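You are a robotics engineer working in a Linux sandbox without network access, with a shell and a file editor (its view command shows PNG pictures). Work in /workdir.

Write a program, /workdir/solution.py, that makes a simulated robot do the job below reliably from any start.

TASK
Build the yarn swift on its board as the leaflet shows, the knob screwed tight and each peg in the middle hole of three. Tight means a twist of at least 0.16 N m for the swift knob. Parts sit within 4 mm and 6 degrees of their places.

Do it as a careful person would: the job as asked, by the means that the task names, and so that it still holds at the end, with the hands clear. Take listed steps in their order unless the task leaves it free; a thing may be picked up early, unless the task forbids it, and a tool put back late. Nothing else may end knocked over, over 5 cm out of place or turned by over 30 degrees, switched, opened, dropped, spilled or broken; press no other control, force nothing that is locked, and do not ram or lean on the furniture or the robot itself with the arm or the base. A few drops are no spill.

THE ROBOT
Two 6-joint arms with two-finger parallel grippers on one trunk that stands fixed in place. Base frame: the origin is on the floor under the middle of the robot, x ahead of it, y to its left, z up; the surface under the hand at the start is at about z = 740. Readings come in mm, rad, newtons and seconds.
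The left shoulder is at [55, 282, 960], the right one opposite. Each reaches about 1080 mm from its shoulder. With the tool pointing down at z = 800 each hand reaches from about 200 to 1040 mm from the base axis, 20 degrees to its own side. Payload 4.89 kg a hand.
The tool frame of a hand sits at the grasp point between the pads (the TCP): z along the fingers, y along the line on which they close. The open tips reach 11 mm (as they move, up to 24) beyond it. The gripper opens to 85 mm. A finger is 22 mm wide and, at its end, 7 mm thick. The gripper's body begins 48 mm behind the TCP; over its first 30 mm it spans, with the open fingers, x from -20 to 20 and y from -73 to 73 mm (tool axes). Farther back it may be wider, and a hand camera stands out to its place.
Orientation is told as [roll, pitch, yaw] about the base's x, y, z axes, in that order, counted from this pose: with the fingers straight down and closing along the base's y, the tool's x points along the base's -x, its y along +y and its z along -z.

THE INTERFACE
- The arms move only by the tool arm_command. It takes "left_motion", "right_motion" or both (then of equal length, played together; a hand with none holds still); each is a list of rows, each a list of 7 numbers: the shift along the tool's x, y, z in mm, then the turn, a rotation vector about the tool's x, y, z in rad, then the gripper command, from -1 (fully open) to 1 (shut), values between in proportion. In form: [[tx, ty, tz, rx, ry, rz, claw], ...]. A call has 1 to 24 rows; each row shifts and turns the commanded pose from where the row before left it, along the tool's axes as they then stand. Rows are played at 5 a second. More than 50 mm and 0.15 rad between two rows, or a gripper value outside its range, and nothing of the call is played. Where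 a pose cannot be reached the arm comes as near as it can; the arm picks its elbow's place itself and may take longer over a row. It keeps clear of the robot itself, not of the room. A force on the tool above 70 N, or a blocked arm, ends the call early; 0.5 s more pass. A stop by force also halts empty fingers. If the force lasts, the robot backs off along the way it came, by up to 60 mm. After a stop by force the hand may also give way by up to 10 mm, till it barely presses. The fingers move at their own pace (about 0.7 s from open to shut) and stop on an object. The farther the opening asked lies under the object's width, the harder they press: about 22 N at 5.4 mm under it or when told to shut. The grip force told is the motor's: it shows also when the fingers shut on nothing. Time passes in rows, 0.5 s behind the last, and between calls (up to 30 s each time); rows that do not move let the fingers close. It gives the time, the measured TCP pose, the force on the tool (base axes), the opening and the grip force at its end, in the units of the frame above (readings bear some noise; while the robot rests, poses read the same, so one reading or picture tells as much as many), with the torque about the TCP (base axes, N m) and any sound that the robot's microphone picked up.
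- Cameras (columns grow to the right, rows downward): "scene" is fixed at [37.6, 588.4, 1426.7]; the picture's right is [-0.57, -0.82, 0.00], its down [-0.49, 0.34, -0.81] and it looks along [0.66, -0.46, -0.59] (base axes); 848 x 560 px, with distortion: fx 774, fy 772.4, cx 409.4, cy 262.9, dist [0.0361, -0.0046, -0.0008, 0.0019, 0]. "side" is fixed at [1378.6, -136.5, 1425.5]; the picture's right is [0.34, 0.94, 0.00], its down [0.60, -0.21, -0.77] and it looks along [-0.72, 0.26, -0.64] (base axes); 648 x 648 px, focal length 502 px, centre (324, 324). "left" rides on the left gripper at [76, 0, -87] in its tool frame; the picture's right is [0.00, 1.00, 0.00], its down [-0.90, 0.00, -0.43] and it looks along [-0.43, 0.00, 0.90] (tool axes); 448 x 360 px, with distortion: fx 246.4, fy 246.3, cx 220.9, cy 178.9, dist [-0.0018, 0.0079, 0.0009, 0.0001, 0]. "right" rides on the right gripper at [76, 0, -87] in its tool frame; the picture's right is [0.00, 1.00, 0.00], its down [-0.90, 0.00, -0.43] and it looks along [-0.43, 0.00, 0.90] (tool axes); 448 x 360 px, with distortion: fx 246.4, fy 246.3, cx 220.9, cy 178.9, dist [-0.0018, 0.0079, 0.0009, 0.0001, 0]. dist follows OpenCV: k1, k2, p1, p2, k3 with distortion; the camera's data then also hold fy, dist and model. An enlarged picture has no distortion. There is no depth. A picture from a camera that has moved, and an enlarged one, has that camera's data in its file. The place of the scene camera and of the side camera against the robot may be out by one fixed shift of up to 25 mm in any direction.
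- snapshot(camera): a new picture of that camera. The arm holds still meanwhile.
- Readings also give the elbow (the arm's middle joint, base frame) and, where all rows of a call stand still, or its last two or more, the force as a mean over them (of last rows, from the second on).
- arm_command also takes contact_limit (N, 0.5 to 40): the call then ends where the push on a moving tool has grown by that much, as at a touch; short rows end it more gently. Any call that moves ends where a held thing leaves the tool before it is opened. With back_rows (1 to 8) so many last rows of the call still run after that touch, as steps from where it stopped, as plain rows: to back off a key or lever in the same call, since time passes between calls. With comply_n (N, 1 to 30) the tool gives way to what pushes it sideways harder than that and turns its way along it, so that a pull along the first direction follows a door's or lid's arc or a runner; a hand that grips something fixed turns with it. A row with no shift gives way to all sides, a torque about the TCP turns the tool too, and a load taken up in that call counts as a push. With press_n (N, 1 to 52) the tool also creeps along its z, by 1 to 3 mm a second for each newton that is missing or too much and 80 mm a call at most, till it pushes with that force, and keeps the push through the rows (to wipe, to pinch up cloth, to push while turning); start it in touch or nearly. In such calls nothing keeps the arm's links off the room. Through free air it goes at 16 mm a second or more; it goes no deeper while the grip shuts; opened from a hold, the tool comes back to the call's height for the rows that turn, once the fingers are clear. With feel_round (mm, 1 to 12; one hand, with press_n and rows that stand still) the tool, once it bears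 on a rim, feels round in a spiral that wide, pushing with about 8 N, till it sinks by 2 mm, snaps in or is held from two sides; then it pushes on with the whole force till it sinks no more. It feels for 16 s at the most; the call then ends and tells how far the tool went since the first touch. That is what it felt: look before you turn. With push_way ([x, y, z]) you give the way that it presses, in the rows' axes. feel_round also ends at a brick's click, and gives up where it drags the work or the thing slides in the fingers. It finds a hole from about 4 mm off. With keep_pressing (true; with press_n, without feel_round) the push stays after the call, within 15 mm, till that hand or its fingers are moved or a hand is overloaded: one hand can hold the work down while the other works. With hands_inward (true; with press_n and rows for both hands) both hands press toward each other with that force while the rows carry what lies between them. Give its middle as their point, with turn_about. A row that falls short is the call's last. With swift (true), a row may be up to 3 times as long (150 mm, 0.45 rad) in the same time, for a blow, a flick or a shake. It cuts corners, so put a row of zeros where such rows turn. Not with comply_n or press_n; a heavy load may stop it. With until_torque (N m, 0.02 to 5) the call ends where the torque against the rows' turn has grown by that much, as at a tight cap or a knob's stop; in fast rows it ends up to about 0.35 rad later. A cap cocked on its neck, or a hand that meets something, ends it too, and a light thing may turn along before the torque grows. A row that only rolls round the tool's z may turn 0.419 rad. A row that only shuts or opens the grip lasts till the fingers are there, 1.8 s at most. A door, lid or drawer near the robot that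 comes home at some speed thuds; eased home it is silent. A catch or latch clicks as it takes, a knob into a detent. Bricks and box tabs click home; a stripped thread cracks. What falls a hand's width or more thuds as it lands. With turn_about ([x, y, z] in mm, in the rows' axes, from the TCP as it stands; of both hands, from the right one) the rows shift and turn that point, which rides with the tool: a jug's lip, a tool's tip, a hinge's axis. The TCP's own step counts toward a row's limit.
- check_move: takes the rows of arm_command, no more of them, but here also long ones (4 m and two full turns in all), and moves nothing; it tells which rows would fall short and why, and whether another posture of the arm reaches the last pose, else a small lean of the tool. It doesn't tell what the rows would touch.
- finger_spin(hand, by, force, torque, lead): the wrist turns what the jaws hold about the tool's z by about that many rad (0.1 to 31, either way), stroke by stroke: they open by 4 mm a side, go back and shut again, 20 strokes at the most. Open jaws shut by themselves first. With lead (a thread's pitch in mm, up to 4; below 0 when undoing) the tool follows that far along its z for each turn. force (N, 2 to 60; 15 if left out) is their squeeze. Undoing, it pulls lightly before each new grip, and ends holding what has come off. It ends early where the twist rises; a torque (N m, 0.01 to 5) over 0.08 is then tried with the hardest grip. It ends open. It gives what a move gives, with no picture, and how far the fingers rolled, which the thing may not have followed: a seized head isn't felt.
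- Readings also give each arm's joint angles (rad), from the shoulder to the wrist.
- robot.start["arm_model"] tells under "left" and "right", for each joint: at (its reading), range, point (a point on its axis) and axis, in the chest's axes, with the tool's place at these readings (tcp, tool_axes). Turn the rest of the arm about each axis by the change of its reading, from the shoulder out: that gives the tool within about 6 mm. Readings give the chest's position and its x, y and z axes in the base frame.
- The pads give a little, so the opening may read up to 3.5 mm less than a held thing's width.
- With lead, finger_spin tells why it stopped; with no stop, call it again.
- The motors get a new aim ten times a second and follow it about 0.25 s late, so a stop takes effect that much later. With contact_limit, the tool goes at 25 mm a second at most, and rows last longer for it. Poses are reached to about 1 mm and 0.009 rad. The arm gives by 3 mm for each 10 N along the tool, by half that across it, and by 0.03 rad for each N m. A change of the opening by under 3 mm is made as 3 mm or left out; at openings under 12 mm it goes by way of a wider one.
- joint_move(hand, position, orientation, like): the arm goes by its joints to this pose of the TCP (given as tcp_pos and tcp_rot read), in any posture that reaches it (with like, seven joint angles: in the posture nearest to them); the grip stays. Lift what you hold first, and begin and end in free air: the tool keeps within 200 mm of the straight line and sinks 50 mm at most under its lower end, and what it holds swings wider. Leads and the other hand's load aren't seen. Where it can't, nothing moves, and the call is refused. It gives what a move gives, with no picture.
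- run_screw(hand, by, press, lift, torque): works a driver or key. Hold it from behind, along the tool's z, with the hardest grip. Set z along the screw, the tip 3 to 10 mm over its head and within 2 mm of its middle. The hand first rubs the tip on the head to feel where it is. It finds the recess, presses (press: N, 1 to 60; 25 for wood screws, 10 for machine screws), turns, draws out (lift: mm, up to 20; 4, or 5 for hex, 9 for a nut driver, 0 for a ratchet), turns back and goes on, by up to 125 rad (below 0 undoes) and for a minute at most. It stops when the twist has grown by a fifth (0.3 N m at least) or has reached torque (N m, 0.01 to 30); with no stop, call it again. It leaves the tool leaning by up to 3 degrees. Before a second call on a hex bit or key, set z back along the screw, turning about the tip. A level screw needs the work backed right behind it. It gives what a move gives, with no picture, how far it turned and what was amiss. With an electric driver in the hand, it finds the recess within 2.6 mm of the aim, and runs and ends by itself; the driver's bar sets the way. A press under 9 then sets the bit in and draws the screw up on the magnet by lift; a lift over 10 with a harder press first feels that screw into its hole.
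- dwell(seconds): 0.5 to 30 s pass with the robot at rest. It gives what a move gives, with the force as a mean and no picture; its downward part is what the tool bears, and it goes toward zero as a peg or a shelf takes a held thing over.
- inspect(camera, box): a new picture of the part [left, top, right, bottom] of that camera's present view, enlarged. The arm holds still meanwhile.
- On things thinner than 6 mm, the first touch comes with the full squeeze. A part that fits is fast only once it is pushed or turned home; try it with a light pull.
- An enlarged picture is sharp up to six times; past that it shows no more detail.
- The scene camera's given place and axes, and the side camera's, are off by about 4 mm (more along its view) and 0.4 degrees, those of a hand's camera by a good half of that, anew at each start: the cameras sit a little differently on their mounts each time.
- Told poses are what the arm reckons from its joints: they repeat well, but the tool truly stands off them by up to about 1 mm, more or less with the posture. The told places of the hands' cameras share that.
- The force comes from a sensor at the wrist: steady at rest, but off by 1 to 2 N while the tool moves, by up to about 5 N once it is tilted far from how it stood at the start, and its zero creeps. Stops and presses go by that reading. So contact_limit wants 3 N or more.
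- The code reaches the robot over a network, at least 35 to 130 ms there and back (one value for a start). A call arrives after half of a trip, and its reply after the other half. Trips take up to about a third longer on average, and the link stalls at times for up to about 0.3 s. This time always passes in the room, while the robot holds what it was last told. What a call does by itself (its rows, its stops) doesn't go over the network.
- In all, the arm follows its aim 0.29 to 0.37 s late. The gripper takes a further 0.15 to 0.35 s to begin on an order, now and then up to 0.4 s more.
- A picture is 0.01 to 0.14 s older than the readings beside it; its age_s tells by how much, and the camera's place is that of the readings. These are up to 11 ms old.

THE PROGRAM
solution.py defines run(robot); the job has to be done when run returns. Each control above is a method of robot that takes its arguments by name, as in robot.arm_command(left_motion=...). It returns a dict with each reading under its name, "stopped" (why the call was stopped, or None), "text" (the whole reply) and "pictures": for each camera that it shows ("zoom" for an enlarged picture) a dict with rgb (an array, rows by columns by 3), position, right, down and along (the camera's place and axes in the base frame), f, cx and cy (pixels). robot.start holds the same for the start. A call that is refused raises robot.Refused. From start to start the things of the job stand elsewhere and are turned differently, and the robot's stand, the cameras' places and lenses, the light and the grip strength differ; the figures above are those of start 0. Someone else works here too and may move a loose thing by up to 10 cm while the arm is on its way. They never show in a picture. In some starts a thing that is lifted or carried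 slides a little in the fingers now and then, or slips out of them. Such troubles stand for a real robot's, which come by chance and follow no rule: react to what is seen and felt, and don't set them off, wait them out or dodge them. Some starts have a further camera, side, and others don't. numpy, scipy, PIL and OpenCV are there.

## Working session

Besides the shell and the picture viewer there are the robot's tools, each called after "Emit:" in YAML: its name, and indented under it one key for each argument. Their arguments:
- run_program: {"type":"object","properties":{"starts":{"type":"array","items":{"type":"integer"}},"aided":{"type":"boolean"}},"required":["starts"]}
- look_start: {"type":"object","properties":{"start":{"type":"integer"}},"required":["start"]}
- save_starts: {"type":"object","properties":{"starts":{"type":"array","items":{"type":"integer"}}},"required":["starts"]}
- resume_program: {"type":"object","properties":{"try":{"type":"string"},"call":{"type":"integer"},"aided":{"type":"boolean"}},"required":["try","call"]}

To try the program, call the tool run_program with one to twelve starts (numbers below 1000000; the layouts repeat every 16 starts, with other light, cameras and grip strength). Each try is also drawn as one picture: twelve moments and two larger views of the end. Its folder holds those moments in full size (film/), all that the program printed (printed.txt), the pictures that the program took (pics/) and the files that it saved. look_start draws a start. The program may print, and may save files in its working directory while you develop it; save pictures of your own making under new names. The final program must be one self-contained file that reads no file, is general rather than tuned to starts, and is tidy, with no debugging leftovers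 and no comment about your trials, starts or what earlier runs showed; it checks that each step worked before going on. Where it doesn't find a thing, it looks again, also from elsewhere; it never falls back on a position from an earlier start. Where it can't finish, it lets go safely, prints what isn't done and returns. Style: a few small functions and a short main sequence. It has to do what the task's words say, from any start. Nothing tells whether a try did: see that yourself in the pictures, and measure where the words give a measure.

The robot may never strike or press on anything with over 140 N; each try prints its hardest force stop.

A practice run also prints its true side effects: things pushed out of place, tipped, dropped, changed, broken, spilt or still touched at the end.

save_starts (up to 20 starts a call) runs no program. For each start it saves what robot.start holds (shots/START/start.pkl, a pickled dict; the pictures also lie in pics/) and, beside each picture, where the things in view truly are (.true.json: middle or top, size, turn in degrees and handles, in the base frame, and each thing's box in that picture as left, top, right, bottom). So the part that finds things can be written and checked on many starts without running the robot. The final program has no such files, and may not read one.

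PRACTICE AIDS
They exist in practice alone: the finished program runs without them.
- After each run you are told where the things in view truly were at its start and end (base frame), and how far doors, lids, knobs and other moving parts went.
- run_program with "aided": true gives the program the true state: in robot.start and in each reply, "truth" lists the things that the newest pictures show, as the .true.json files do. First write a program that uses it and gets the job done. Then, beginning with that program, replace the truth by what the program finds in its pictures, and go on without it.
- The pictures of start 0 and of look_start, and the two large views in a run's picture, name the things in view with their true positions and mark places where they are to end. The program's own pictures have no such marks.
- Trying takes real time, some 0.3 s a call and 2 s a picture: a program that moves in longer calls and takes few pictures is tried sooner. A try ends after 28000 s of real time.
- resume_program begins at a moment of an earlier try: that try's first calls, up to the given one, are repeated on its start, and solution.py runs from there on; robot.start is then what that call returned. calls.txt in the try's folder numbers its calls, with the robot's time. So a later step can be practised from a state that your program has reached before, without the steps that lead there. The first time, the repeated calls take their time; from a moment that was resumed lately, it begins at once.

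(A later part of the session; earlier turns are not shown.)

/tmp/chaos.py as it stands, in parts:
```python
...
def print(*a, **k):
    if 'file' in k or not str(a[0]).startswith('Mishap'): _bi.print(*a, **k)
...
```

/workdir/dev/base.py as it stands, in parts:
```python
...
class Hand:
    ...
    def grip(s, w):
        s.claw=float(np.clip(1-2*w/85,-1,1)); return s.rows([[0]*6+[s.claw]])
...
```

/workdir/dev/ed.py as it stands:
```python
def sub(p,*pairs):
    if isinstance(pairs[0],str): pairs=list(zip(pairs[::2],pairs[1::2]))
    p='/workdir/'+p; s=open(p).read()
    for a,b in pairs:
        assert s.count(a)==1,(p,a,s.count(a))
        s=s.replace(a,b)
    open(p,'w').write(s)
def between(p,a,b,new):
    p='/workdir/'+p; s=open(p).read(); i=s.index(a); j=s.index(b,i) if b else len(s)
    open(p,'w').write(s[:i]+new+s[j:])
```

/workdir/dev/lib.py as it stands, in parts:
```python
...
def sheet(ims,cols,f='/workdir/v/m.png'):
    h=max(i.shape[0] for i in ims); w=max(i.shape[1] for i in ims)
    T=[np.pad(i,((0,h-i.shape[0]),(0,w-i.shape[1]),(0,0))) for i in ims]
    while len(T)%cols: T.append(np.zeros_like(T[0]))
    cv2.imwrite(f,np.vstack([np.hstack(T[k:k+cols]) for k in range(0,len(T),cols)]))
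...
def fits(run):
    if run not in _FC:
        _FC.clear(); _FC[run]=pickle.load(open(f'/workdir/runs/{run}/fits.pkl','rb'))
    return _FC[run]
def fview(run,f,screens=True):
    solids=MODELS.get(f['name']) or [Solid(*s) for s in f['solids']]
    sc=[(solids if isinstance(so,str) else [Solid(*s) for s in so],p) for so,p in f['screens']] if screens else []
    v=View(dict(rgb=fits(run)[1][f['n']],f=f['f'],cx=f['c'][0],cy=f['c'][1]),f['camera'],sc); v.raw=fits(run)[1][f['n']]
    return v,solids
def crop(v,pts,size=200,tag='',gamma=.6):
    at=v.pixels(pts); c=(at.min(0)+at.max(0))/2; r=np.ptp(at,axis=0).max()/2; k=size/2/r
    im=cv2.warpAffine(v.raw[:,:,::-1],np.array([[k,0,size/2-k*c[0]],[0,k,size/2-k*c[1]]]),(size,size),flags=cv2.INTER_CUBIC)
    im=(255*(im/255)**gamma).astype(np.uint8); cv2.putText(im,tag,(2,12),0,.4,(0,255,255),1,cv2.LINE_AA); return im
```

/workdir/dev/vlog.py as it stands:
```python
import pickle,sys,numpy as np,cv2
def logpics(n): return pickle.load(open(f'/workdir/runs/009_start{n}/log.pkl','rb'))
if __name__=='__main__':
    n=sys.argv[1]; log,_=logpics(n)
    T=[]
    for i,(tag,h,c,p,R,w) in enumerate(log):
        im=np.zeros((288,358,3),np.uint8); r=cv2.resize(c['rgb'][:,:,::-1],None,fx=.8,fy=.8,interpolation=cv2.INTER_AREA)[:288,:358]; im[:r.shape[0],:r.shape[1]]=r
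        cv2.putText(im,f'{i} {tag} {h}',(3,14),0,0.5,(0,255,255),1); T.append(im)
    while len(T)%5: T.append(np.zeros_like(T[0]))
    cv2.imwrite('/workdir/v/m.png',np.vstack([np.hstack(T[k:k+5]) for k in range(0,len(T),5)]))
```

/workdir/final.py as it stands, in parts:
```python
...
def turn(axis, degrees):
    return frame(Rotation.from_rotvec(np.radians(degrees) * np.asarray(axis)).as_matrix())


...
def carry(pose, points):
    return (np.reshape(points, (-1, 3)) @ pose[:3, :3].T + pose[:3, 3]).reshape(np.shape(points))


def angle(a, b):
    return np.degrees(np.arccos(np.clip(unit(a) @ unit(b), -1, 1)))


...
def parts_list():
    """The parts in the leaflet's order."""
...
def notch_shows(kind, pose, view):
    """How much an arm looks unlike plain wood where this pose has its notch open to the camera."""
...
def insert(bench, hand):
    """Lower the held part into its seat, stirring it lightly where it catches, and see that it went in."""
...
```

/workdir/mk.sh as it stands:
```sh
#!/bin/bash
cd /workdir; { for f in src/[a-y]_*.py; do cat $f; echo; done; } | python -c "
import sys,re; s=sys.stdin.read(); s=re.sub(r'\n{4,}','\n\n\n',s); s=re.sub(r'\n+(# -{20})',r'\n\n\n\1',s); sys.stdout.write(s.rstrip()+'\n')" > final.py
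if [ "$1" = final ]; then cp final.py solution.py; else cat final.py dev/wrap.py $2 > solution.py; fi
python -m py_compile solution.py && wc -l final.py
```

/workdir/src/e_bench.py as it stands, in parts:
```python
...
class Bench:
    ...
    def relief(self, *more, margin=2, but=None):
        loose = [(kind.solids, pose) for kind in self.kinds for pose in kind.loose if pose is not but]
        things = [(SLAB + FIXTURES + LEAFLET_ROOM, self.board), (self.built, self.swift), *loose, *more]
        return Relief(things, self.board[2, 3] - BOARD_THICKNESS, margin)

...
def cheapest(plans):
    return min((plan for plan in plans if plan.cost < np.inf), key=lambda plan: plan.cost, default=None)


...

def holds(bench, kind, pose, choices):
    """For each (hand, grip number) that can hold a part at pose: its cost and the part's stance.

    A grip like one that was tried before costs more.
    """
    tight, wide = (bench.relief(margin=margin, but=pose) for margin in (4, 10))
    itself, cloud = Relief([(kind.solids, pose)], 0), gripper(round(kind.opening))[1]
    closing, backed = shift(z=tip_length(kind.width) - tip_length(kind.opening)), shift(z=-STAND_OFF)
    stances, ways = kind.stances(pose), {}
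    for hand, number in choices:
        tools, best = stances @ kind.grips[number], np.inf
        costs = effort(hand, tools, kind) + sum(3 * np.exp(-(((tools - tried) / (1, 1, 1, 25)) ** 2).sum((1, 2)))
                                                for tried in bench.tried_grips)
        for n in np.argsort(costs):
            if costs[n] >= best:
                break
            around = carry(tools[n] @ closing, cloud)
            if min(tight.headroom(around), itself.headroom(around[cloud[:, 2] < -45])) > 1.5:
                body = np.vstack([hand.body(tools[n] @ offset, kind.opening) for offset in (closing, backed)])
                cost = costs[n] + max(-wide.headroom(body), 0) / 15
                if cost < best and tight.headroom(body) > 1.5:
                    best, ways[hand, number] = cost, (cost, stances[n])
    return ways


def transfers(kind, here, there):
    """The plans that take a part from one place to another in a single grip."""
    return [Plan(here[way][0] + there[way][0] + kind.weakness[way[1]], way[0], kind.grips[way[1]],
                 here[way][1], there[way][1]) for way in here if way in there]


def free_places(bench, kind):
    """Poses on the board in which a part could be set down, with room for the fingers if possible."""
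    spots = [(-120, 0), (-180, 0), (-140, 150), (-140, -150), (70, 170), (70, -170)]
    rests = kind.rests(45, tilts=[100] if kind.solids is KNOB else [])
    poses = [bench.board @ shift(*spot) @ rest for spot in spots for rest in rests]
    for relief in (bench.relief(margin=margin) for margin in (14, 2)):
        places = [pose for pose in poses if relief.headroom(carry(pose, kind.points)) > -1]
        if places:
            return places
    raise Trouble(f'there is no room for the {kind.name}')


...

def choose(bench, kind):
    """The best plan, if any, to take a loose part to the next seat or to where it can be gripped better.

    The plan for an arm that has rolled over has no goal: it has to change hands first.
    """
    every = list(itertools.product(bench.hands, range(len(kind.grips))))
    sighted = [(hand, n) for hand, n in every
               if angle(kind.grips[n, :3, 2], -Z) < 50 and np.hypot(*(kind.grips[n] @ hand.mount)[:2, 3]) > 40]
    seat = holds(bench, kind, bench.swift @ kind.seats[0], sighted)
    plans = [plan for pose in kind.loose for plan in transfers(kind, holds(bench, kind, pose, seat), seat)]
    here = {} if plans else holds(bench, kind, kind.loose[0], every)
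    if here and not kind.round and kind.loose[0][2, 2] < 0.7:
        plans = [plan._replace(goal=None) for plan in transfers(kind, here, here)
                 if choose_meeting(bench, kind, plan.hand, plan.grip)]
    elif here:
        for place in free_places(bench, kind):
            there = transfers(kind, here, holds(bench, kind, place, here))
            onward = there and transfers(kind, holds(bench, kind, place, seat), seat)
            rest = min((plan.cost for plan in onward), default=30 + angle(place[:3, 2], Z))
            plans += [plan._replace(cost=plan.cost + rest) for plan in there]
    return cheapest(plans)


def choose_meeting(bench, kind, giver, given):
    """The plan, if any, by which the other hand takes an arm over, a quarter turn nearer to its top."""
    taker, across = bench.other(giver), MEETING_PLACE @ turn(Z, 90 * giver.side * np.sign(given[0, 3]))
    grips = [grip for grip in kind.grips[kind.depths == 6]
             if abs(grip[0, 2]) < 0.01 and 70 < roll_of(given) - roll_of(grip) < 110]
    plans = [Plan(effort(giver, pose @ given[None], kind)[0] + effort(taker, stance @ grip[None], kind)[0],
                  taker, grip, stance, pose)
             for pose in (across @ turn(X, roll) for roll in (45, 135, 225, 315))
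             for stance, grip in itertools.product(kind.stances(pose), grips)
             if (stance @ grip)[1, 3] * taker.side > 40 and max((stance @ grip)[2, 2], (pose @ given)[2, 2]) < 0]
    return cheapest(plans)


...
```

```bash
cd /workdir && awk '$1>1011 && $1<1260' runs/021_start2/log.txt | grep -v "fit#.*\(peg\|knob\)\| cmd\|release\|free_h" | grep -v "dark 0.[0-4]" | cut -c1-200 | head -50; cd dev; python - <<'E'
from lib import *
import types
K={k.solids[0].tint:k for k in parts_list()[1:3]}
for run in sorted(glob.glob('/workdir/runs/02[01]*'))+sorted(glob.glob('/workdir/runs/013*')):
    run=run.split('/')[-1]; out=[]
    for f in fits(run)[0]:
        if f['name'] in('pale','dark') and f['caller']=='sight' and f['truth'] and f['score']>.55:
            v,s=fview(run,f); k=K[f['name']]; t=f['truth'][0]['tilt']; mine=angle(f['pose'][:3,2],Z)
            out.append('%s%s%+.2f'%(f['name'][0],'' if abs(t-mine)<50 else '!',notch_shows(k,f['pose'],v)-notch_shows(k,f['pose']@turn(X,180),v)))
    print(run,' '.join(out))
E
```

```text
1011.2 ! DROP dark arm at [  0.  -1. 205.]
1015.9 ! LANDED [-3 -5 58]/52/-13
1015.9 ! install drop
1015.9 ! MISHAP drop
1020.8 > survey
1027.4   fit#233 base 0.74 [905.1  57.6 753. ] tilt 0.1 hd 1.2 moved [-0.2 -1.   0.4] err [-0.9 -1.4  1.5] true tilt 0 yaw -90.0 pale [(-89.0, 0)]
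1027.4   fit#234 dark 0.68 [894.5  33.8 786.9] tilt 90.0 hd 166.9 moved [-10.5 -23.8  -7.1] err [ -7.5 -21.2 -24.1] true tilt 52 yaw -13.0
1027.4   fit#235 dark 0.92 [922.5  29.2 794.2] tilt 90.0 hd 165.9 moved [-23.7  28.6  10.6] err [ 20.5 -25.8 -16.8] true tilt 52 yaw -13.0
1027.4 SAVED 520 [0, 0, 1, 1, 4]
1027.4 > install dark arm
1027.4 > choose dark arm
1027.4   plan left cost 7.0 inlean -90 grip [30.1 10.6 -0. ] from [922.5  29.2 794.2] tilt 90.0 hd -14.1 to None
1027.4 > take dark arm
1074.5 ! take the dark arm is not where it should be
1074.5 ! install the dark arm is not where it should be
1074.5 ! MISHAP the dark arm is not where it should be
1080.0 > survey
1091.4   fit#245 base 0.75 [906.4  57.7 752.6] tilt 0.5 hd 0.6 moved [ 1.4  0.  -0.1] err [ 0.4 -1.3  1.1] true tilt 0 yaw -90.0 pale [(-89.0, 0)]
1091.4   fit#246 dark 0.86 [903.4  53.1 812.4] tilt 2.3 hd 3.3 moved [-3.4 -4.6 18.8] err [ 1.4 -0.9  0.4] true tilt 51 yaw 3.0
1091.4   fit#247 dark 0.51 [1004.1   99.1  766.8] tilt 90.0 hd 0.5 moved [ 1.1 -3.6  5.2] err [102.1  45.1 -45.2] true tilt 51 yaw 3.0
1091.4   fit#249 dark 0.53 [823.1  73.9 788.9] tilt 2.3 hd 3.2 moved [ 57.1 -25.4  27.3] err [-78.9  19.9 -23.1] true tilt 51 yaw 3.0
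1130.5   fit#256 dark 0.51 [929.5  51.1 784.3] tilt 1.4 hd 3.0 moved [22.7 -6.6 -9.3] err [ 27.5  -2.9 -27.7] true tilt 51 yaw 3.0
1130.5   fit#258 dark 0.50 [798.5  47.8 803. ] tilt 2.0 hd 2.9 moved [ 8.4  8.5 41.4] err [-103.5   -6.2   -9. ] true tilt 51 yaw 3.0
1154.8   fit#260 base 0.88 [907.3  58.  752.5] tilt 0.1 hd 0.7 moved [ 0.8  0.4 -0.1] err [ 1.3 -1.   1. ] true tilt 0 yaw -90.0 pale [(-89.0, 0)]
1154.8   fit#261 dark 0.53 [907.7  52.2 794.2] tilt 179.3 hd 3.0 moved [ 0.5 -5.9  0.6] err [  5.7  -1.8 -17.8] true tilt 51 yaw 3.0
1154.8   fit#262 dark 0.59 [867.1  44.3 788.6] tilt 90.0 hd 3.3 moved [ 2.  -4.1  5. ] err [-34.9  -9.7 -23.4] true tilt 51 yaw 3.0
1171.9   fit#265 base 0.87 [905.7  58.8 752.2] tilt 0.2 hd 0.5 moved [-1.5  0.8 -0.4] err [-0.3 -0.2  0.7] true tilt 0 yaw -90.0 pale [(-89.0, 0)]
1171.9   fit#266 dark 0.53 [929.6  63.8 788.7] tilt 90.0 hd 2.7 moved [24.   5.1 -4.6] err [ 27.6   9.8 -23.3] true tilt 51 yaw 3.0
1171.9   fit#267 dark 0.59 [804.7  44.6 767.1] tilt 90.0 hd 2.9 moved [  2.7 -12.7   5.5] err [-97.3  -9.4 -44.9] true tilt 51 yaw 3.0
1171.9   fit#268 dark 0.58 [750.1  45.7 761.5] tilt 0.0 hd 2.9 moved [-18.9  -8.6  -0.1] err [-151.9   -8.3  -50.5] true tilt 51 yaw 3.0
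1187.6   fit#270 base 0.85 [906.8  57.3 753.1] tilt 0.6 hd 0.7 moved [ 1.1 -1.5  0.5] 
1187.6   fit#271 dark 0.87 [935.5  38.7 777.2] tilt 90.0 hd 3.5 moved [ 28.2 -18.7 -16.9] err [ 33.5 -15.3 -34.8] true tilt 51 yaw 3.0
1187.6 SAVED 570 [0, 0, 1, 1, 4]
1187.6 > install dark arm
1187.6 > choose dark arm
1187.6   plan left cost 39.0 inlean -90 grip [32.9 26.  -0. ] from [935.5  38.7 777.2] tilt 90.0 hd 3.5 to None
1187.6 > take dark arm
1205.9 ! take the dark arm is not where it should be
1205.9 ! install the dark arm is not where it should be
1205.9 ! MISHAP the dark arm is not where it should be
1211.2 > survey
1223.1   fit#273 base 0.86 [905.7  58.3 752.6] tilt 0.1 hd -0.9 moved [-1.1  1.  -0. ] 
1223.1   fit#274 dark 0.98 [908.8  62.7 804.2] tilt 10.7 hd 167.0 moved [ 3.2  4.5 10.6] err [ 1.8  1.7 -2.8] true tilt 14 yaw -13.0
1257.9   fit#286 base 0.70 [905.7  57.5 752.9] tilt 0.1 hd -0.7 moved [ 0.1 -0.7  0.3] err [-0.3 -1.5  1.4] true tilt 0 yaw -90.0 pale [(-91.0, 0)]
1257.9 SAVED 601 [0, 0, 1, 1, 4]
1257.9 > install dark arm
1257.9 > choose dark arm
1257.9 ! choose there is no room for the dark arm
1257.9 ! install there is no room for the dark arm
1257.9 ! MISHAP there is no room for the dark arm
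020_start1 p+1.14 p+1.14
020_start15 p+1.15 p+1.15 p+1.12 p+1.16 p+0.37 p+0.19 p+0.88 d+0.24 d+0.38 d+0.44 d+0.43 d-0.22
020_start2 p+0.83 p+0.61 p+0.27 p+0.91 p+0.89 p+0.48 p+0.00 p+0.90 p+0.90
020_start6 p+1.14 p+1.14 p+0.73
021_start1 p+1.14 p+0.95 p+0.59 p+0.56 p+0.40 p+0.15 p+0.00 p+0.96 p+0.96 d+0.36 d+0.48 d+0.12 d+0.42 d+0.42 d-0.78
021_start2 p+0.82 p+0.75 p+0.56 p+0.05 p+0.00 p+1.14 p+0.80 p+0.81 d!+0.57 d!+0.04 d!-0.90 d+0.96 d-0.02 d+0.40 d+0.55 d-0.01
021_start6 p+1.14 p+0.87 p+1.15 p+0.94 p+0.91 d+0.46 d+0.14 d!+0.08 d+0.47 d+0.32 d-0.42
021_start7 p+0.66 p+1.14 p+1.14 p+0.95 p+0.73 d+0.46
013_start64 p+0.90 p+0.91 d+0.07 d-0.35
013_start65 p+0.96 p+0.96 d+0.27 d-0.30
013_start66 p+0.83 p+0.83 d+0.24 d-0.29
013_start71 p+0.95 p+0.95 d+0.51 d+0.53 d-0.07
013_start73 p+0.91 p+0.92 d+0.24 d-0.33
013_start76 p+1.15 p+1.15 d+0.27 d-0.14
013_start77 p+1.14 p+1.14 d+0.21 d-0.16
013_start78 p+1.10 p+1.15 d+0.38 d-0.16
```

```bash
cd /workdir/dev; python - <<'E'
from lib import *
K={k.solids[0].tint:k for k in parts_list()[1:3]}
ims=[]
for run in sorted(glob.glob('/workdir/runs/02[01]*'))+sorted(glob.glob('/workdir/runs/019*')):
    run=run.split('/')[-1]; out=[]
    for f in fits(run)[0]:
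        if f['name'] in('pale','dark') and f['caller']=='examine' and f['truth'] and f['score']>.7:
            v,s=fview(run,f); k=K[f['name']]; t=f['truth'][0]['tilt']; mine=angle(f['pose'][:3,2],Z)
            d=notch_shows(k,f['pose'],v)-notch_shows(k,f['pose']@turn(X,180),v)
            bad=abs(t-mine)>50
            out.append('%s%s%d%+.2f'%(f['name'][0],'!' if bad else '',round(t/90),d))
            if bad or (f['name']=='dark' and (t>100 or d<.05)): ims.append(crop(v,carry(f['pose'],[(-60,0,0),(60,0,0)]),220,'%s %d t%d %.2f'%(run[1:3]+run[9:],f['n'],t,d)))
    print(run,' '.join(out))
sheet(ims[:18],6)
E
```

```text
020_start1 p0+1.14 d0+0.34 p0+1.19 d0-0.06
020_start15 p0+0.56 d0+0.41 p0+1.20 d0+0.34 p0+0.51 d0+0.47 p0+0.51 d0+0.49 d0+0.46 p0+1.23 d0+0.44 p1+0.48 d0+0.44 d0+0.53 d0+0.61
020_start2 p0+0.54 d0+0.41 p2+0.71 d0+0.41 p2+0.75 d0+0.23 p0+1.17 d0+0.31 p1+0.83 d0+0.28 p0+0.73 d0+0.44 p0+0.95 d0+0.26
020_start6 p0+0.71 d0+0.53 p0+1.25 d0+0.56 p0+0.51 d0+0.52 p0+1.24 d0+0.52 p0+1.24 d0+0.47
021_start1 p0+1.14 d0+0.36 p0+0.91 d0+0.05 p0+1.11 d0+0.33 p0+1.13 d0+0.01 p2+0.66 d0+0.12 p2+0.64 d0+0.11 p0+1.23 d0+0.04 d0+0.36 d0+0.55 d0+0.62 d0+0.53
021_start2 p0+0.68 d0+0.41 p0+0.72 d0+0.32 p2+0.66 d0+0.35 p0+1.17 d0+0.26 p!0+0.79 d!0+0.99 p0+0.89 d2+0.87 d0+0.48 d0+0.20 d0-0.07 d1+0.05 d1-0.37 d1+0.00 d0+0.13 d0+0.21 d0+0.14
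021_start6 p0+0.76 d0+0.50 p0+1.26 d0+0.57 p0+1.23 d0+0.54 p0+0.80 d0+0.53 p0+0.93 d0+0.56 d0+0.58 d0+0.00 d0+0.45 d0+0.36 d!0+0.27 d0+0.55 d0+0.54
021_start7 p0+0.92 d0+0.35 p0+0.90 p0+1.26 d0+0.26 p0+1.24 d0+0.31 p0+1.25 d0+0.29 d0+0.08 d0+0.49 d0+0.21
019_start1 p0+1.16 d0+0.51 p2+0.58 d0+0.45 p2+0.59 d0+0.44 p2+0.60 d0+0.47 p2+0.59 d0+0.41 p2+0.60 d0+0.54 p2+0.60 d0+0.44 p2+0.61 d0+0.45 p2+0.57 d0+0.49 p2+0.61 d0+0.48 p2+0.58 d!0+0.05 p2+0.57 d0+0.46 p2+0.59 d0+0.50
019_start13 p0+1.07 d0+0.39 p0+0.89 d0+0.42 p2+0.48 d0+0.40 p2+0.62 d0+0.44 d0+0.40 d0+0.39
019_start4 p0+1.17 d0+0.42 p2+0.63 d0+0.41 p0+1.11 d0+0.44 d0+0.52 d!0-0.01 d0+0.53
019_start9 p0+1.04 d0+0.41 p0+0.51 d0+0.31 p0+1.25 d0+0.28 d0+0.39 d0+0.41
```

View /workdir/v/m.png

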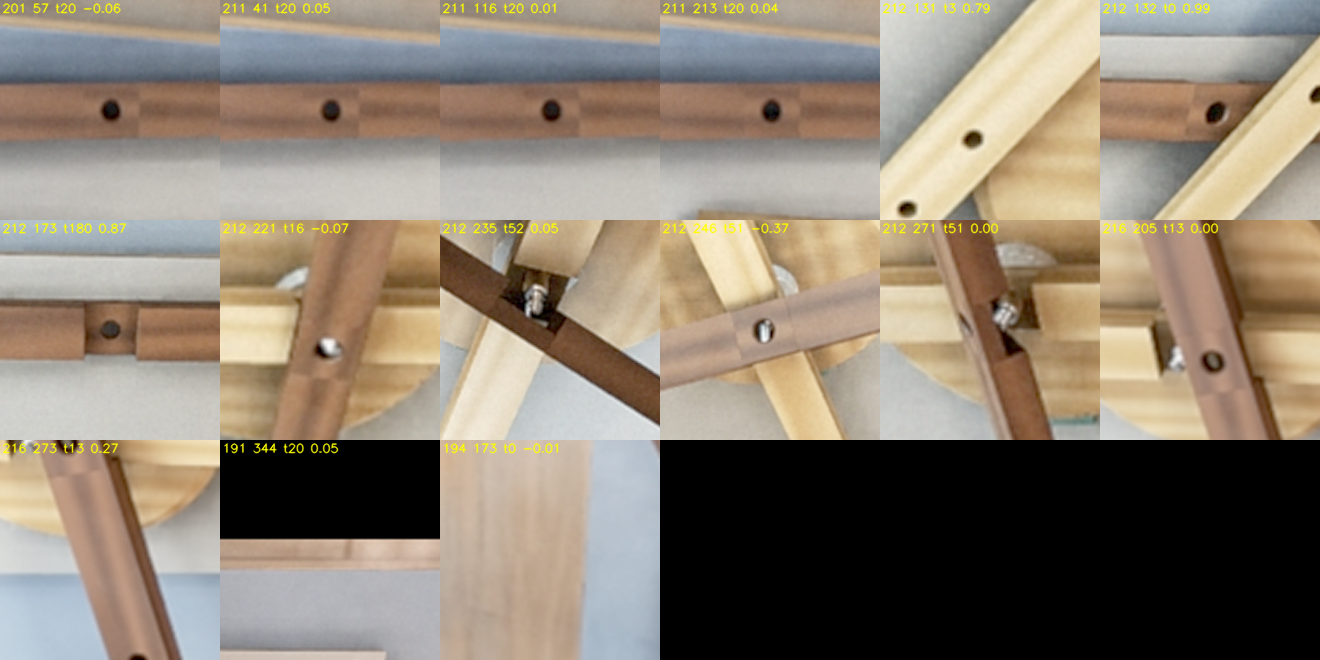

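```bash
cd /workdir && python - <<'E'
import sys; sys.path.insert(0,'dev')
from ed import *
sub('src/e_bench.py','def holds(bench, kind, pose, choices):','def holds(bench, kind, pose, choices, but=None):',
'''    tight, wide = (bench.relief(margin=margin, but=pose) for margin in (4, 10))
''','''    tight, wide = (bench.relief(margin=margin, but=but) for margin in (4, 10))
''','def free_places(bench, kind):','def free_places(bench, kind, but=None):','bench.relief(margin=margin) for margin in (14, 2)','bench.relief(margin=margin, but=but) for margin in (14, 2)')
between('src/e_bench.py','def choose(bench','def choose_meeting','''def detours(bench, kind, part, seat):
    """The plans that take a part to where it can be gripped better.

    Those for an arm that has rolled over have no goal: it has to change hands.
    """
    here = holds(bench, kind, part, itertools.product(bench.hands, range(len(kind.grips))), part)
    if not kind.round and part[2, 2] < 0.7:
        return [plan._replace(goal=None) for plan in transfers(kind, here, here)
                if choose_meeting(bench, kind, plan.hand, plan.grip)]
    plans = []
    for place in free_places(bench, kind, part) if here else []:
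        there = transfers(kind, here, holds(bench, kind, place, here, part))
        onward = there and transfers(kind, holds(bench, kind, place, seat, part), seat)
        rest = min((plan.cost for plan in onward), default=30 + angle(place[:3, 2], Z))
        plans += [plan._replace(cost=plan.cost + rest) for plan in there]
    return plans


def choose(bench, kind):
    """The best plan, if any, to take a loose part to the next seat, in one grip if that can be done."""
    sighted = [(hand, n) for hand in bench.hands for n, grip in enumerate(kind.grips)
               if angle(grip[:3, 2], -Z) < 50 and np.hypot(*(grip @ hand.mount)[:2, 3]) > 40]
    seats = [holds(bench, kind, bench.swift @ kind.seats[0], sighted, part) for part in kind.loose]
    plans = [plan for part, seat in zip(kind.loose, seats)
             for plan in transfers(kind, holds(bench, kind, part, seat, part), seat)]
    return cheapest(plans or detours(bench, kind, kind.loose[0], seats[0]))


''')
E
grep -n "held thing left" -B4 runs/021_start1/log.txt runs/021_start6/log.txt | grep cmd | cut -c1-150; grep -n -B6 "MISHAP the left hand was stopped" runs/021_start1/log.txt | head -12 | cut -c1-200; awk '$1>50 && $1<66' runs/021_start6/log.txt | cut -c1-200 | head
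```

```text
runs/021_start1/log.txt-45-  70.5    cmd l 2  [857.5, 93.4, 806.3] w 53.1 f [-0.4, -0.2, -0.1] mz 0.0 q4 0.74 q7 0.70  
runs/021_start1/log.txt-46-  72.6    cmd l 7 {'contact_limit': 6} [856.9, 93.7, 776.3] w 53.1 f [-0.3, 0.0, 0.3] mz 0.0 q4 0.78 q7 0.70  
runs/021_start1/log.txt-47-  74.9    cmd l 2  [856.9, 93.7, 776.6] w 40.3 f [-0.4, 0.0, 0.0] mz 0.01 q4 0.78 q7 0.70  
runs/021_start1/log.txt:48:  76.5    cmd l 6  [857.0, 93.6, 830.6] w 19.5 f [0.0, 0.0, -0.3] mz 0.01 q4 0.75 q7 0.70 STOP stopped in row 6 (left hand)
runs/021_start1/log.txt-311- 564.9    cmd l 2  [648.2, -69.1, 809.7] w 41.2 f [-0.2, 0.8, 0.0] mz 0.01 q4 1.27 q7 -1.02  
runs/021_start1/log.txt-312- 567.2    cmd l 8 {'contact_limit': 6} [648.1, -70.2, 778.4] w 41.2 f [-0.4, 0.4, 0.1] mz -0.01 q4 1.27 q7 -1.01  
runs/021_start1/log.txt-313- 568.7    cmd l 2  [648.1, -70.1, 778.4] w 27.9 f [-0.6, -0.3, -0.2] mz 0.0 q4 1.27 q7 -1.01  
runs/021_start1/log.txt:314: 570.4    cmd l 5  [647.7, -70.0, 823.3] w 0.0 f [-0.8, 0.1, -0.4] mz 0.0 q4 1.25 q7 -1.01 STOP stopped in row 5 (left han
45-  70.5    cmd l 2  [857.5, 93.4, 806.3] w 53.1 f [-0.4, -0.2, -0.1] mz 0.0 q4 0.74 q7 0.70  
46-  72.6    cmd l 7 {'contact_limit': 6} [856.9, 93.7, 776.3] w 53.1 f [-0.3, 0.0, 0.3] mz 0.0 q4 0.78 q7 0.70  
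47-  74.9    cmd l 2  [856.9, 93.7, 776.6] w 40.3 f [-0.4, 0.0, 0.0] mz 0.01 q4 0.78 q7 0.70  
48-  76.5    cmd l 6  [857.0, 93.6, 830.6] w 19.5 f [0.0, 0.0, -0.3] mz 0.01 q4 0.75 q7 0.70 STOP stopped in row 6 (left hand): the held thing left the tool; the commanded pose is now the  
49-  76.5 ! take the left hand was stopped on its way
50-  76.5 ! install the left hand was stopped on its way
51:  76.5 ! MISHAP the left hand was stopped on its way
--
311- 564.9    cmd l 2  [648.2, -69.1, 809.7] w 41.2 f [-0.2, 0.8, 0.0] mz 0.01 q4 1.27 q7 -1.02  
312- 567.2    cmd l 8 {'contact_limit': 6} [648.1, -70.2, 778.4] w 41.2 f [-0.4, 0.4, 0.1] mz -0.01 q4 1.27 q7 -1.01  
313- 568.7    cmd l 2  [648.1, -70.1, 778.4] w 27.9 f [-0.6, -0.3, -0.2] mz 0.0 q4 1.27 q7 -1.01  
314- 570.4    cmd l 5  [647.7, -70.0, 823.3] w 0.0 f [-0.8, 0.1, -0.4] mz 0.0 q4 1.25 q7 -1.01 STOP stopped in row 5 (left hand): the held thing left the tool; the commanded pose is now the  
  52.5    cmd r 2  [449.4, -419.2, 1101.1] w 53.3 f [-0.1, -0.3, 0.2] mz 0.01 q4 1.93 q7 -0.34  
  58.0    cmd l 24  [450.3, 420.4, 1099.1] w 85.2 f [0.3, -0.2, -0.3] mz 0.01 q4 1.93 q7 -0.35  
  63.6    cmd r 24  [850.4, 101.4, 841.6] w 53.3 f [0.5, -1.0, 0.5] mz 0.05 q4 0.54 q7 -0.22  
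  64.7    cmd r 2  [850.4, 101.4, 822.2] w 53.3 f [0.6, -0.2, 0.7] mz 0.03 q4 0.56 q7 -0.22  
  64.7   fit#20 washer 0.11 [862.3 117.8 756.4] tilt 1.0 hd 37.1 moved [-1.3  7.   0. ] err [79.3 13.8 -0.6] true tilt 0 yaw 109.0
  64.7 ! take the washer is not where it should be
  64.7 ! install the washer is not where it should be
  64.7 ! MISHAP the washer is not where it should be
  64.7 > free_hands
```

```bash
cd /workdir && ./mk.sh
```

```text
1301 final.py
```

Emit:
run_program:
  starts: [96,98,99,100,101,104,105,106,107,108,110,111]
  aided: true

```text
start 96: the program ran to its end; ended at 669 s after 334 calls; force stops 0; side effects: none; picture: runs/022_start96/film.png
truly, at the start (base frame, mm): bearing washer middle [720.0, 219.0, 757.0], turned -146.0 degrees; pale swift arm middle [635.0, 10.0, 761.0], turned -90.0 degrees; dark swift arm middle [549.0, 54.0, 761.0], turned -94.0 degrees; swift peg middle [685.0, 280.0, 797.0], turned -90.0 degrees; swift peg middle [755.0, 280.0, 797.0], turned -90.0 degrees; swift peg middle [685.0, -260.0, 797.0], turned -90.0 degrees; swift peg middle [755.0, -260.0, 797.0], turned -90.0 degrees; swift knob middle [944.0, -202.0, 755.0], turned 121.0 degrees; swift board middle [705.0, 10.0, 755.0], turned -90.0 degrees; swift base middle [755.0, 10.0, 783.0], turned -90.0 degrees; orange t-shirt middle [681.0, 628.0, 772.0], its own corners (two of the hem, then the upper outer ends) [[686.0, 549.0, 741.0], [677.0, 621.0, 741.0], [779.0, 677.0, 741.0], [604.0, 573.0, 741.0]], the middle of its top edge [703.0, 712.0, 745.0], 20% lying open; leaflet middle [1019.0, 355.0, 873.0], turned -81.0 degrees
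truly, at the end (base frame, mm): bearing washer middle [756.0, 10.0, 779.0], turned -94.0 degrees; pale swift arm middle [756.0, 9.0, 793.0], turned -91.0 degrees; dark swift arm middle [756.0, 9.0, 793.0], turned -1.0 degrees; swift peg middle [906.0, 7.0, 829.0], turned -101.0 degrees; swift peg middle [757.0, 160.0, 829.0], turned -98.0 degrees; swift peg middle [606.0, 11.0, 829.0], turned -74.0 degrees; swift peg middle [754.0, -141.0, 829.0], turned -80.0 degrees; swift knob middle [756.0, 10.0, 819.0], turned -168.0 degrees
Mishap: the right hand was stopped on its way.
The yarn swift is built.
clock 669 real 969 pics 104

start 98: the program ran to its end; ended at 786 s after 404 calls; force stops 0; side effects: none; picture: runs/022_start98/film.png
truly, at the start (base frame, mm): bearing washer middle [921.0, 215.0, 757.0], turned 41.0 degrees; pale swift arm middle [785.0, 60.0, 761.0], turned -90.0 degrees; dark swift arm middle [725.0, 60.0, 761.0], turned -90.0 degrees; swift peg middle [835.0, 330.0, 797.0], turned -90.0 degrees; swift peg middle [905.0, 330.0, 797.0], turned -90.0 degrees; swift peg middle [835.0, -210.0, 797.0], turned -90.0 degrees; swift peg middle [905.0, -210.0, 797.0], turned -90.0 degrees; swift knob middle [1086.0, -133.0, 756.0], turned 102.0 degrees; swift board middle [855.0, 60.0, 755.0], turned -90.0 degrees
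truly, at the end (base frame, mm): bearing washer middle [906.0, 60.0, 779.0], turned 10.0 degrees; pale swift arm middle [907.0, 60.0, 793.0], turned -89.0 degrees; dark swift arm middle [907.0, 60.0, 793.0], turned 0.0 degrees; swift peg middle [1057.0, 60.0, 829.0], turned -104.0 degrees; swift peg middle [904.0, 210.0, 829.0], turned -99.0 degrees; swift peg middle [757.0, 59.0, 829.0], turned -10.0 degrees; swift peg middle [909.0, -90.0, 829.0], turned -78.0 degrees; swift knob middle [907.0, 60.0, 819.0], turned 9.0 degrees
Mishap: the peg is not where it should be.
The yarn swift is built.
clock 786 real 1150 pics 107

start 99: the program ran to its end; ended at 671 s after 337 calls; force stops 0; side effects: none; picture: runs/022_start99/film.png
truly, at the start (base frame, mm): bearing washer middle [735.0, 324.0, 757.0], turned -76.0 degrees; pale swift arm middle [635.0, 110.0, 761.0], turned -90.0 degrees; dark swift arm middle [575.0, 110.0, 761.0], turned -90.0 degrees; swift peg middle [685.0, 380.0, 797.0], turned -90.0 degrees; swift peg middle [755.0, 380.0, 797.0], turned -90.0 degrees; swift peg middle [685.0, -160.0, 797.0], turned -90.0 degrees; swift peg middle [755.0, -160.0, 797.0], turned -90.0 degrees; swift knob middle [830.0, -69.0, 768.0], turned 38.0 degrees; swift board middle [705.0, 110.0, 755.0], turned -90.0 degrees; swift base middle [755.0, 110.0, 783.0], turned -90.0 degrees; orange t-shirt middle [681.0, 728.0, 772.0], its own corners (two of the hem, then the upper outer ends) [[686.0, 649.0, 741.0], [677.0, 721.0, 741.0], [779.0, 777.0, 741.0], [604.0, 673.0, 741.0]], the middle of its top edge [703.0, 812.0, 745.0], 20% lying open; leaflet middle [1034.0, 409.0, 873.0], turned -81.0 degrees
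truly, at the end (base frame, mm): bearing washer middle [757.0, 109.0, 779.0], turned -166.0 degrees; pale swift arm middle [757.0, 109.0, 793.0], turned -90.0 degrees; dark swift arm middle [757.0, 108.0, 793.0], turned 0.0 degrees; swift peg middle [907.0, 107.0, 829.0], turned -104.0 degrees; swift peg middle [758.0, 259.0, 829.0], turned -100.0 degrees; swift peg middle [756.0, -42.0, 829.0], turned -88.0 degrees; swift peg middle [607.0, 109.0, 829.0], turned -72.0 degrees; swift knob middle [757.0, 108.0, 819.0], turned 50.0 degrees
Mishap: the left hand was stopped on its way.
Mishap: the knob is not where it should be.
The yarn swift is built.
clock 671 real 947 pics 106

start 100: the program ran to its end; ended at 559 s after 280 calls; force stops 0; side effects: none; picture: runs/022_start100/film.png
truly, at the start (base frame, mm): bearing washer middle [909.0, 325.0, 757.0], turned -80.0 degrees; pale swift arm middle [735.0, 110.0, 761.0], turned -90.0 degrees; dark swift arm middle [675.0, 110.0, 761.0], turned -90.0 degrees; swift peg middle [785.0, 380.0, 797.0], turned -90.0 degrees; swift peg middle [855.0, 380.0, 797.0], turned -90.0 degrees; swift peg middle [785.0, -160.0, 797.0], turned -90.0 degrees; swift peg middle [855.0, -160.0, 797.0], turned -90.0 degrees; swift knob middle [920.0, -40.0, 768.0], turned -90.0 degrees
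truly, at the end (base frame, mm): bearing washer middle [855.0, 108.0, 779.0], turned -103.0 degrees; pale swift arm middle [855.0, 107.0, 793.0], turned -90.0 degrees; dark swift arm middle [855.0, 108.0, 793.0], turned 0.0 degrees; swift peg middle [1005.0, 107.0, 829.0], turned -103.0 degrees; swift peg middle [854.0, 257.0, 829.0], turned -99.0 degrees; swift peg middle [855.0, -43.0, 829.0], turned -89.0 degrees; swift peg middle [705.0, 108.0, 829.0], turned -64.0 degrees; swift knob middle [855.0, 108.0, 819.0], turned -63.0 degrees
The yarn swift is built.
clock 559 real 818 pics 73

start 101: the program ran to its end; ended at 535 s after 267 calls; force stops 0; side effects: none; picture: runs/022_start101/film.png
truly, at the start (base frame, mm): bearing washer middle [796.0, 209.0, 757.0], turned 100.0 degrees; pale swift arm middle [735.0, 10.0, 761.0], turned -90.0 degrees; dark swift arm middle [675.0, 10.0, 761.0], turned -90.0 degrees; swift peg middle [785.0, 280.0, 797.0], turned -90.0 degrees; swift peg middle [855.0, 280.0, 797.0], turned -90.0 degrees; swift peg middle [785.0, -260.0, 797.0], turned -90.0 degrees; swift peg middle [855.0, -260.0, 797.0], turned -90.0 degrees; swift knob middle [957.0, -269.0, 768.0], turned 87.0 degrees; swift board middle [805.0, 10.0, 755.0], turned -90.0 degrees; swift base middle [855.0, 10.0, 783.0], turned -90.0 degrees
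truly, at the end (base frame, mm): bearing washer middle [856.0, 10.0, 779.0], turned 29.0 degrees; pale swift arm middle [856.0, 10.0, 793.0], turned -91.0 degrees; dark swift arm middle [856.0, 9.0, 793.0], turned -1.0 degrees; swift peg middle [1006.0, 8.0, 829.0], turned -105.0 degrees; swift peg middle [858.0, 160.0, 829.0], turned -96.0 degrees; swift peg middle [854.0, -141.0, 829.0], turned -84.0 degrees; swift peg middle [706.0, 11.0, 829.0], turned -69.0 degrees; swift knob middle [856.0, 10.0, 819.0], turned 118.0 degrees
The yarn swift is built.
clock 535 real 771 pics 65

start 104: the program ran to its end; ended at 533 s after 273 calls; force stops 0; side effects: none; picture: runs/022_start104/film.png
truly, at the start (base frame, mm): bearing washer middle [797.0, 279.0, 757.0], turned -121.0 degrees; pale swift arm middle [735.0, 110.0, 761.0], turned -90.0 degrees; dark swift arm middle [675.0, 110.0, 761.0], turned -90.0 degrees; swift peg middle [785.0, 380.0, 797.0], turned -90.0 degrees; swift peg middle [855.0, 380.0, 797.0], turned -90.0 degrees; swift peg middle [785.0, -160.0, 797.0], turned -90.0 degrees; swift peg middle [855.0, -160.0, 797.0], turned -90.0 degrees; swift knob middle [995.0, -65.0, 756.0], turned 117.0 degrees; swift board middle [805.0, 110.0, 755.0], turned -90.0 degrees
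truly, at the end (base frame, mm): bearing washer middle [855.0, 112.0, 779.0], turned 168.0 degrees; pale swift arm middle [856.0, 112.0, 793.0], turned -90.0 degrees; dark swift arm middle [856.0, 111.0, 793.0], turned 0.0 degrees; swift peg middle [1006.0, 111.0, 829.0], turned -109.0 degrees; swift peg middle [855.0, 262.0, 829.0], turned -108.0 degrees; swift peg middle [857.0, -39.0, 829.0], turned -84.0 degrees; swift peg middle [706.0, 111.0, 829.0], turned -73.0 degrees; swift knob middle [856.0, 111.0, 819.0], turned 140.0 degrees
The yarn swift is built.
clock 533 real 768 pics 71

start 105: the program ran to its end; ended at 538 s after 286 calls; force stops 0; side effects: none; picture: runs/022_start105/film.png
truly, at the start (base frame, mm): bearing washer middle [757.0, 262.0, 757.0], turned 140.0 degrees; pale swift arm middle [685.0, 110.0, 761.0], turned -90.0 degrees; dark swift arm middle [625.0, 110.0, 761.0], turned -90.0 degrees; swift peg middle [735.0, 380.0, 797.0], turned -90.0 degrees; swift peg middle [805.0, 380.0, 797.0], turned -90.0 degrees; swift peg middle [735.0, -160.0, 797.0], turned -90.0 degrees; swift peg middle [805.0, -160.0, 797.0], turned -90.0 degrees; swift knob middle [890.0, -74.0, 768.0], turned 61.0 degrees; swift board middle [755.0, 110.0, 755.0], turned -90.0 degrees; swift base middle [805.0, 110.0, 783.0], turned -90.0 degrees; orange t-shirt middle [731.0, 728.0, 772.0], its own corners (two of the hem, then the upper outer ends) [[736.0, 649.0, 741.0], [727.0, 721.0, 741.0], [829.0, 777.0, 741.0], [654.0, 673.0, 741.0]], the middle of its top edge [753.0, 812.0, 745.0], 20% lying open
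truly, at the end (base frame, mm): bearing washer middle [806.0, 110.0, 779.0], turned 84.0 degrees; pale swift arm middle [806.0, 110.0, 793.0], turned -90.0 degrees; dark swift arm middle [806.0, 110.0, 793.0], turned 0.0 degrees; swift peg middle [956.0, 109.0, 829.0], turned -120.0 degrees; swift peg middle [806.0, 260.0, 829.0], turned -95.0 degrees; swift peg middle [805.0, -40.0, 829.0], turned -85.0 degrees; swift peg middle [656.0, 110.0, 829.0], turned -62.0 degrees; swift knob middle [806.0, 110.0, 819.0], turned 97.0 degrees
The yarn swift is built.
clock 538 real 767 pics 75

start 106: the program ran to its end; ended at 623 s after 309 calls; force stops 0; side effects: none; picture: runs/022_start106/film.png
truly, at the start (base frame, mm): bearing washer middle [761.0, 53.0, 757.0], turned 121.0 degrees; pale swift arm middle [685.0, -90.0, 761.0], turned -90.0 degrees; dark swift arm middle [625.0, -90.0, 761.0], turned -90.0 degrees; swift peg middle [735.0, 180.0, 797.0], turned -90.0 degrees; swift peg middle [805.0, 180.0, 797.0], turned -90.0 degrees; swift peg middle [735.0, -360.0, 797.0], turned -90.0 degrees; swift peg middle [805.0, -360.0, 797.0], turned -90.0 degrees; swift knob middle [873.0, -311.0, 768.0], turned -167.0 degrees; swift board middle [755.0, -90.0, 755.0], turned -90.0 degrees; swift base middle [805.0, -90.0, 783.0], turned -90.0 degrees
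truly, at the end (base frame, mm): bearing washer middle [805.0, -89.0, 779.0], turned 103.0 degrees; pale swift arm middle [805.0, -89.0, 793.0], turned -91.0 degrees; dark swift arm middle [805.0, -89.0, 793.0], turned 179.0 degrees; swift peg middle [807.0, 61.0, 829.0], turned -96.0 degrees; swift peg middle [655.0, -87.0, 829.0], turned -111.0 degrees; swift peg middle [803.0, -239.0, 829.0], turned 11.0 degrees; swift peg middle [955.0, -91.0, 829.0], turned -72.0 degrees; swift knob middle [805.0, -89.0, 819.0], turned -143.0 degrees; orange t-shirt middle [731.0, 528.0, 772.0], its own corners (two of the hem, then the upper outer ends) [[735.0, 449.0, 741.0], [727.0, 521.0, 741.0], [829.0, 577.0, 741.0], [654.0, 473.0, 741.0]], the middle of its top edge [753.0, 612.0, 745.0], 20% lying open
Mishap: the right hand was stopped on its way.
The yarn swift is built.
clock 623 real 889 pics 84

start 107: the program ran to its end; ended at 580 s after 292 calls; force stops 0; side effects: none; picture: runs/022_start107/film.png
truly, at the start (base frame, mm): bearing washer middle [703.0, 240.0, 757.0], turned 111.0 degrees; pale swift arm middle [635.0, 110.0, 761.0], turned -90.0 degrees; dark swift arm middle [575.0, 110.0, 761.0], turned -90.0 degrees; swift peg middle [685.0, 380.0, 797.0], turned -90.0 degrees; swift peg middle [755.0, 380.0, 797.0], turned -90.0 degrees; swift peg middle [685.0, -160.0, 797.0], turned -90.0 degrees; swift peg middle [755.0, -160.0, 797.0], turned -90.0 degrees; swift knob middle [960.0, -25.0, 756.0], turned -159.0 degrees; swift base middle [755.0, 110.0, 783.0], turned -90.0 degrees; swift board middle [705.0, 110.0, 755.0], turned -90.0 degrees
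truly, at the end (base frame, mm): bearing washer middle [757.0, 108.0, 779.0], turned 90.0 degrees; pale swift arm middle [757.0, 108.0, 793.0], turned -89.0 degrees; dark swift arm middle [757.0, 108.0, 793.0], turned 0.0 degrees; swift peg middle [907.0, 109.0, 829.0], turned -110.0 degrees; swift peg middle [755.0, 258.0, 829.0], turned -96.0 degrees; swift peg middle [758.0, -42.0, 829.0], turned -88.0 degrees; swift peg middle [607.0, 108.0, 829.0], turned -69.0 degrees; swift knob middle [757.0, 108.0, 819.0], turned -13.0 degrees
The yarn swift is built.
clock 580 real 870 pics 76

start 108: the program ran to its end; ended at 749 s after 397 calls; force stops 0; side effects: none; picture: runs/022_start108/film.png
truly, at the start (base frame, mm): bearing washer middle [764.0, 91.0, 757.0], turned 161.0 degrees; pale swift arm middle [635.0, -40.0, 761.0], turned -90.0 degrees; dark swift arm middle [575.0, -40.0, 761.0], turned -90.0 degrees; swift peg middle [685.0, 230.0, 797.0], turned -90.0 degrees; swift peg middle [755.0, 230.0, 797.0], turned -90.0 degrees; swift peg middle [685.0, -310.0, 797.0], turned -90.0 degrees; swift peg middle [755.0, -310.0, 797.0], turned -90.0 degrees; swift knob middle [833.0, -304.0, 768.0], turned 77.0 degrees; yellow tea towel middle [913.0, -542.0, 748.0], its own corners [[761.0, -497.0, 741.0], [763.0, -628.0, 741.0], [808.0, -587.0, 745.0], [974.0, -434.0, 741.0]], 35% lying open; swift base middle [755.0, -40.0, 783.0], turned -90.0 degrees; swift board middle [705.0, -40.0, 755.0], turned -90.0 degrees; orange t-shirt middle [681.0, 578.0, 772.0], its own corners (two of the hem, then the upper outer ends) [[686.0, 499.0, 741.0], [677.0, 571.0, 741.0], [779.0, 627.0, 741.0], [604.0, 523.0, 741.0]], the middle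 of its top edge [703.0, 662.0, 745.0], 20% lying open
truly, at the end (base frame, mm): bearing washer middle [757.0, -41.0, 779.0], turned 96.0 degrees; pale swift arm middle [757.0, -41.0, 793.0], turned -90.0 degrees; dark swift arm middle [756.0, -41.0, 793.0], turned 0.0 degrees; swift peg middle [757.0, 110.0, 829.0], turned -102.0 degrees; swift peg middle [607.0, -40.0, 829.0], turned -118.0 degrees; swift peg middle [907.0, -42.0, 829.0], turned -74.0 degrees; swift peg middle [756.0, -191.0, 829.0], turned -82.0 degrees; swift knob middle [756.0, -41.0, 819.0], turned 124.0 degrees; orange t-shirt middle [681.0, 578.0, 772.0], its own corners (two of the hem, then the upper outer ends) [[686.0, 499.0, 741.0], [677.0, 571.0, 741.0], [779.0, 627.0, 741.0], [604.0, 523.0, 741.0]], the middle of its top edge [703.0, 662.0, 745.0], 20% lying open
Mishap: the right hand was stopped on its way.
Mishap: the right hand was stopped on its way.
The yarn swift is built.
clock 749 real 1076 pics 142

start 110: the program ran to its end; ended at 666 s after 340 calls; force stops 0; side effects: none; picture: runs/022_start110/film.png
truly, at the start (base frame, mm): bearing washer middle [798.0, 109.0, 757.0], turned -46.0 degrees; pale swift arm middle [685.0, -40.0, 761.0], turned -90.0 degrees; dark swift arm middle [625.0, -40.0, 761.0], turned -90.0 degrees; swift peg middle [735.0, 230.0, 797.0], turned -90.0 degrees; swift peg middle [805.0, 230.0, 797.0], turned -90.0 degrees; swift peg middle [735.0, -310.0, 797.0], turned -90.0 degrees; swift peg middle [805.0, -310.0, 797.0], turned -90.0 degrees; swift knob middle [970.0, -177.0, 754.0], turned 63.0 degrees; orange t-shirt middle [731.0, 578.0, 772.0], its own corners (two of the hem, then the upper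 outer ends) [[736.0, 499.0, 741.0], [727.0, 571.0, 741.0], [829.0, 627.0, 741.0], [654.0, 523.0, 741.0]], the middle of its top edge [753.0, 662.0, 745.0], 20% lying open; leaflet middle [1055.0, 298.0, 873.0], turned -86.0 degrees
truly, at the end (base frame, mm): bearing washer middle [805.0, -39.0, 779.0], turned -84.0 degrees; pale swift arm middle [806.0, -39.0, 793.0], turned -89.0 degrees; dark swift arm middle [806.0, -40.0, 793.0], turned -179.0 degrees; swift peg middle [804.0, 111.0, 829.0], turned -98.0 degrees; swift peg middle [656.0, -42.0, 829.0], turned -113.0 degrees; swift peg middle [955.0, -38.0, 829.0], turned -76.0 degrees; swift peg middle [808.0, -190.0, 829.0], turned -81.0 degrees; swift knob middle [806.0, -40.0, 819.0], turned 69.0 degrees
The yarn swift is built.
clock 666 real 949 pics 103

start 111: the program ran to its end; ended at 578 s after 289 calls; force stops 0; side effects: none; picture: runs/022_start111/film.png
truly, at the start (base frame, mm): bearing washer middle [873.0, 259.0, 757.0], turned -41.0 degrees; pale swift arm middle [735.0, 60.0, 761.0], turned -90.0 degrees; dark swift arm middle [675.0, 60.0, 761.0], turned -90.0 degrees; swift peg middle [785.0, 330.0, 797.0], turned -90.0 degrees; swift peg middle [855.0, 330.0, 797.0], turned -90.0 degrees; swift peg middle [785.0, -210.0, 797.0], turned -90.0 degrees; swift peg middle [855.0, -210.0, 797.0], turned -90.0 degrees; swift knob middle [960.0, -103.0, 768.0], turned 47.0 degrees; swift board middle [805.0, 60.0, 755.0], turned -90.0 degrees
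truly, at the end (base frame, mm): bearing washer middle [854.0, 59.0, 779.0], turned -109.0 degrees; pale swift arm middle [854.0, 59.0, 793.0], turned -90.0 degrees; dark swift arm middle [854.0, 59.0, 793.0], turned -1.0 degrees; swift peg middle [1004.0, 57.0, 829.0], turned -107.0 degrees; swift peg middle [855.0, 209.0, 829.0], turned -109.0 degrees; swift peg middle [852.0, -91.0, 829.0], turned -89.0 degrees; swift peg middle [704.0, 60.0, 829.0], turned 11.0 degrees; swift knob middle [854.0, 59.0, 819.0], turned 67.0 degrees
Mishap: the right hand was stopped on its way.
The yarn swift is built.
clock 578 real 815 pics 74
```

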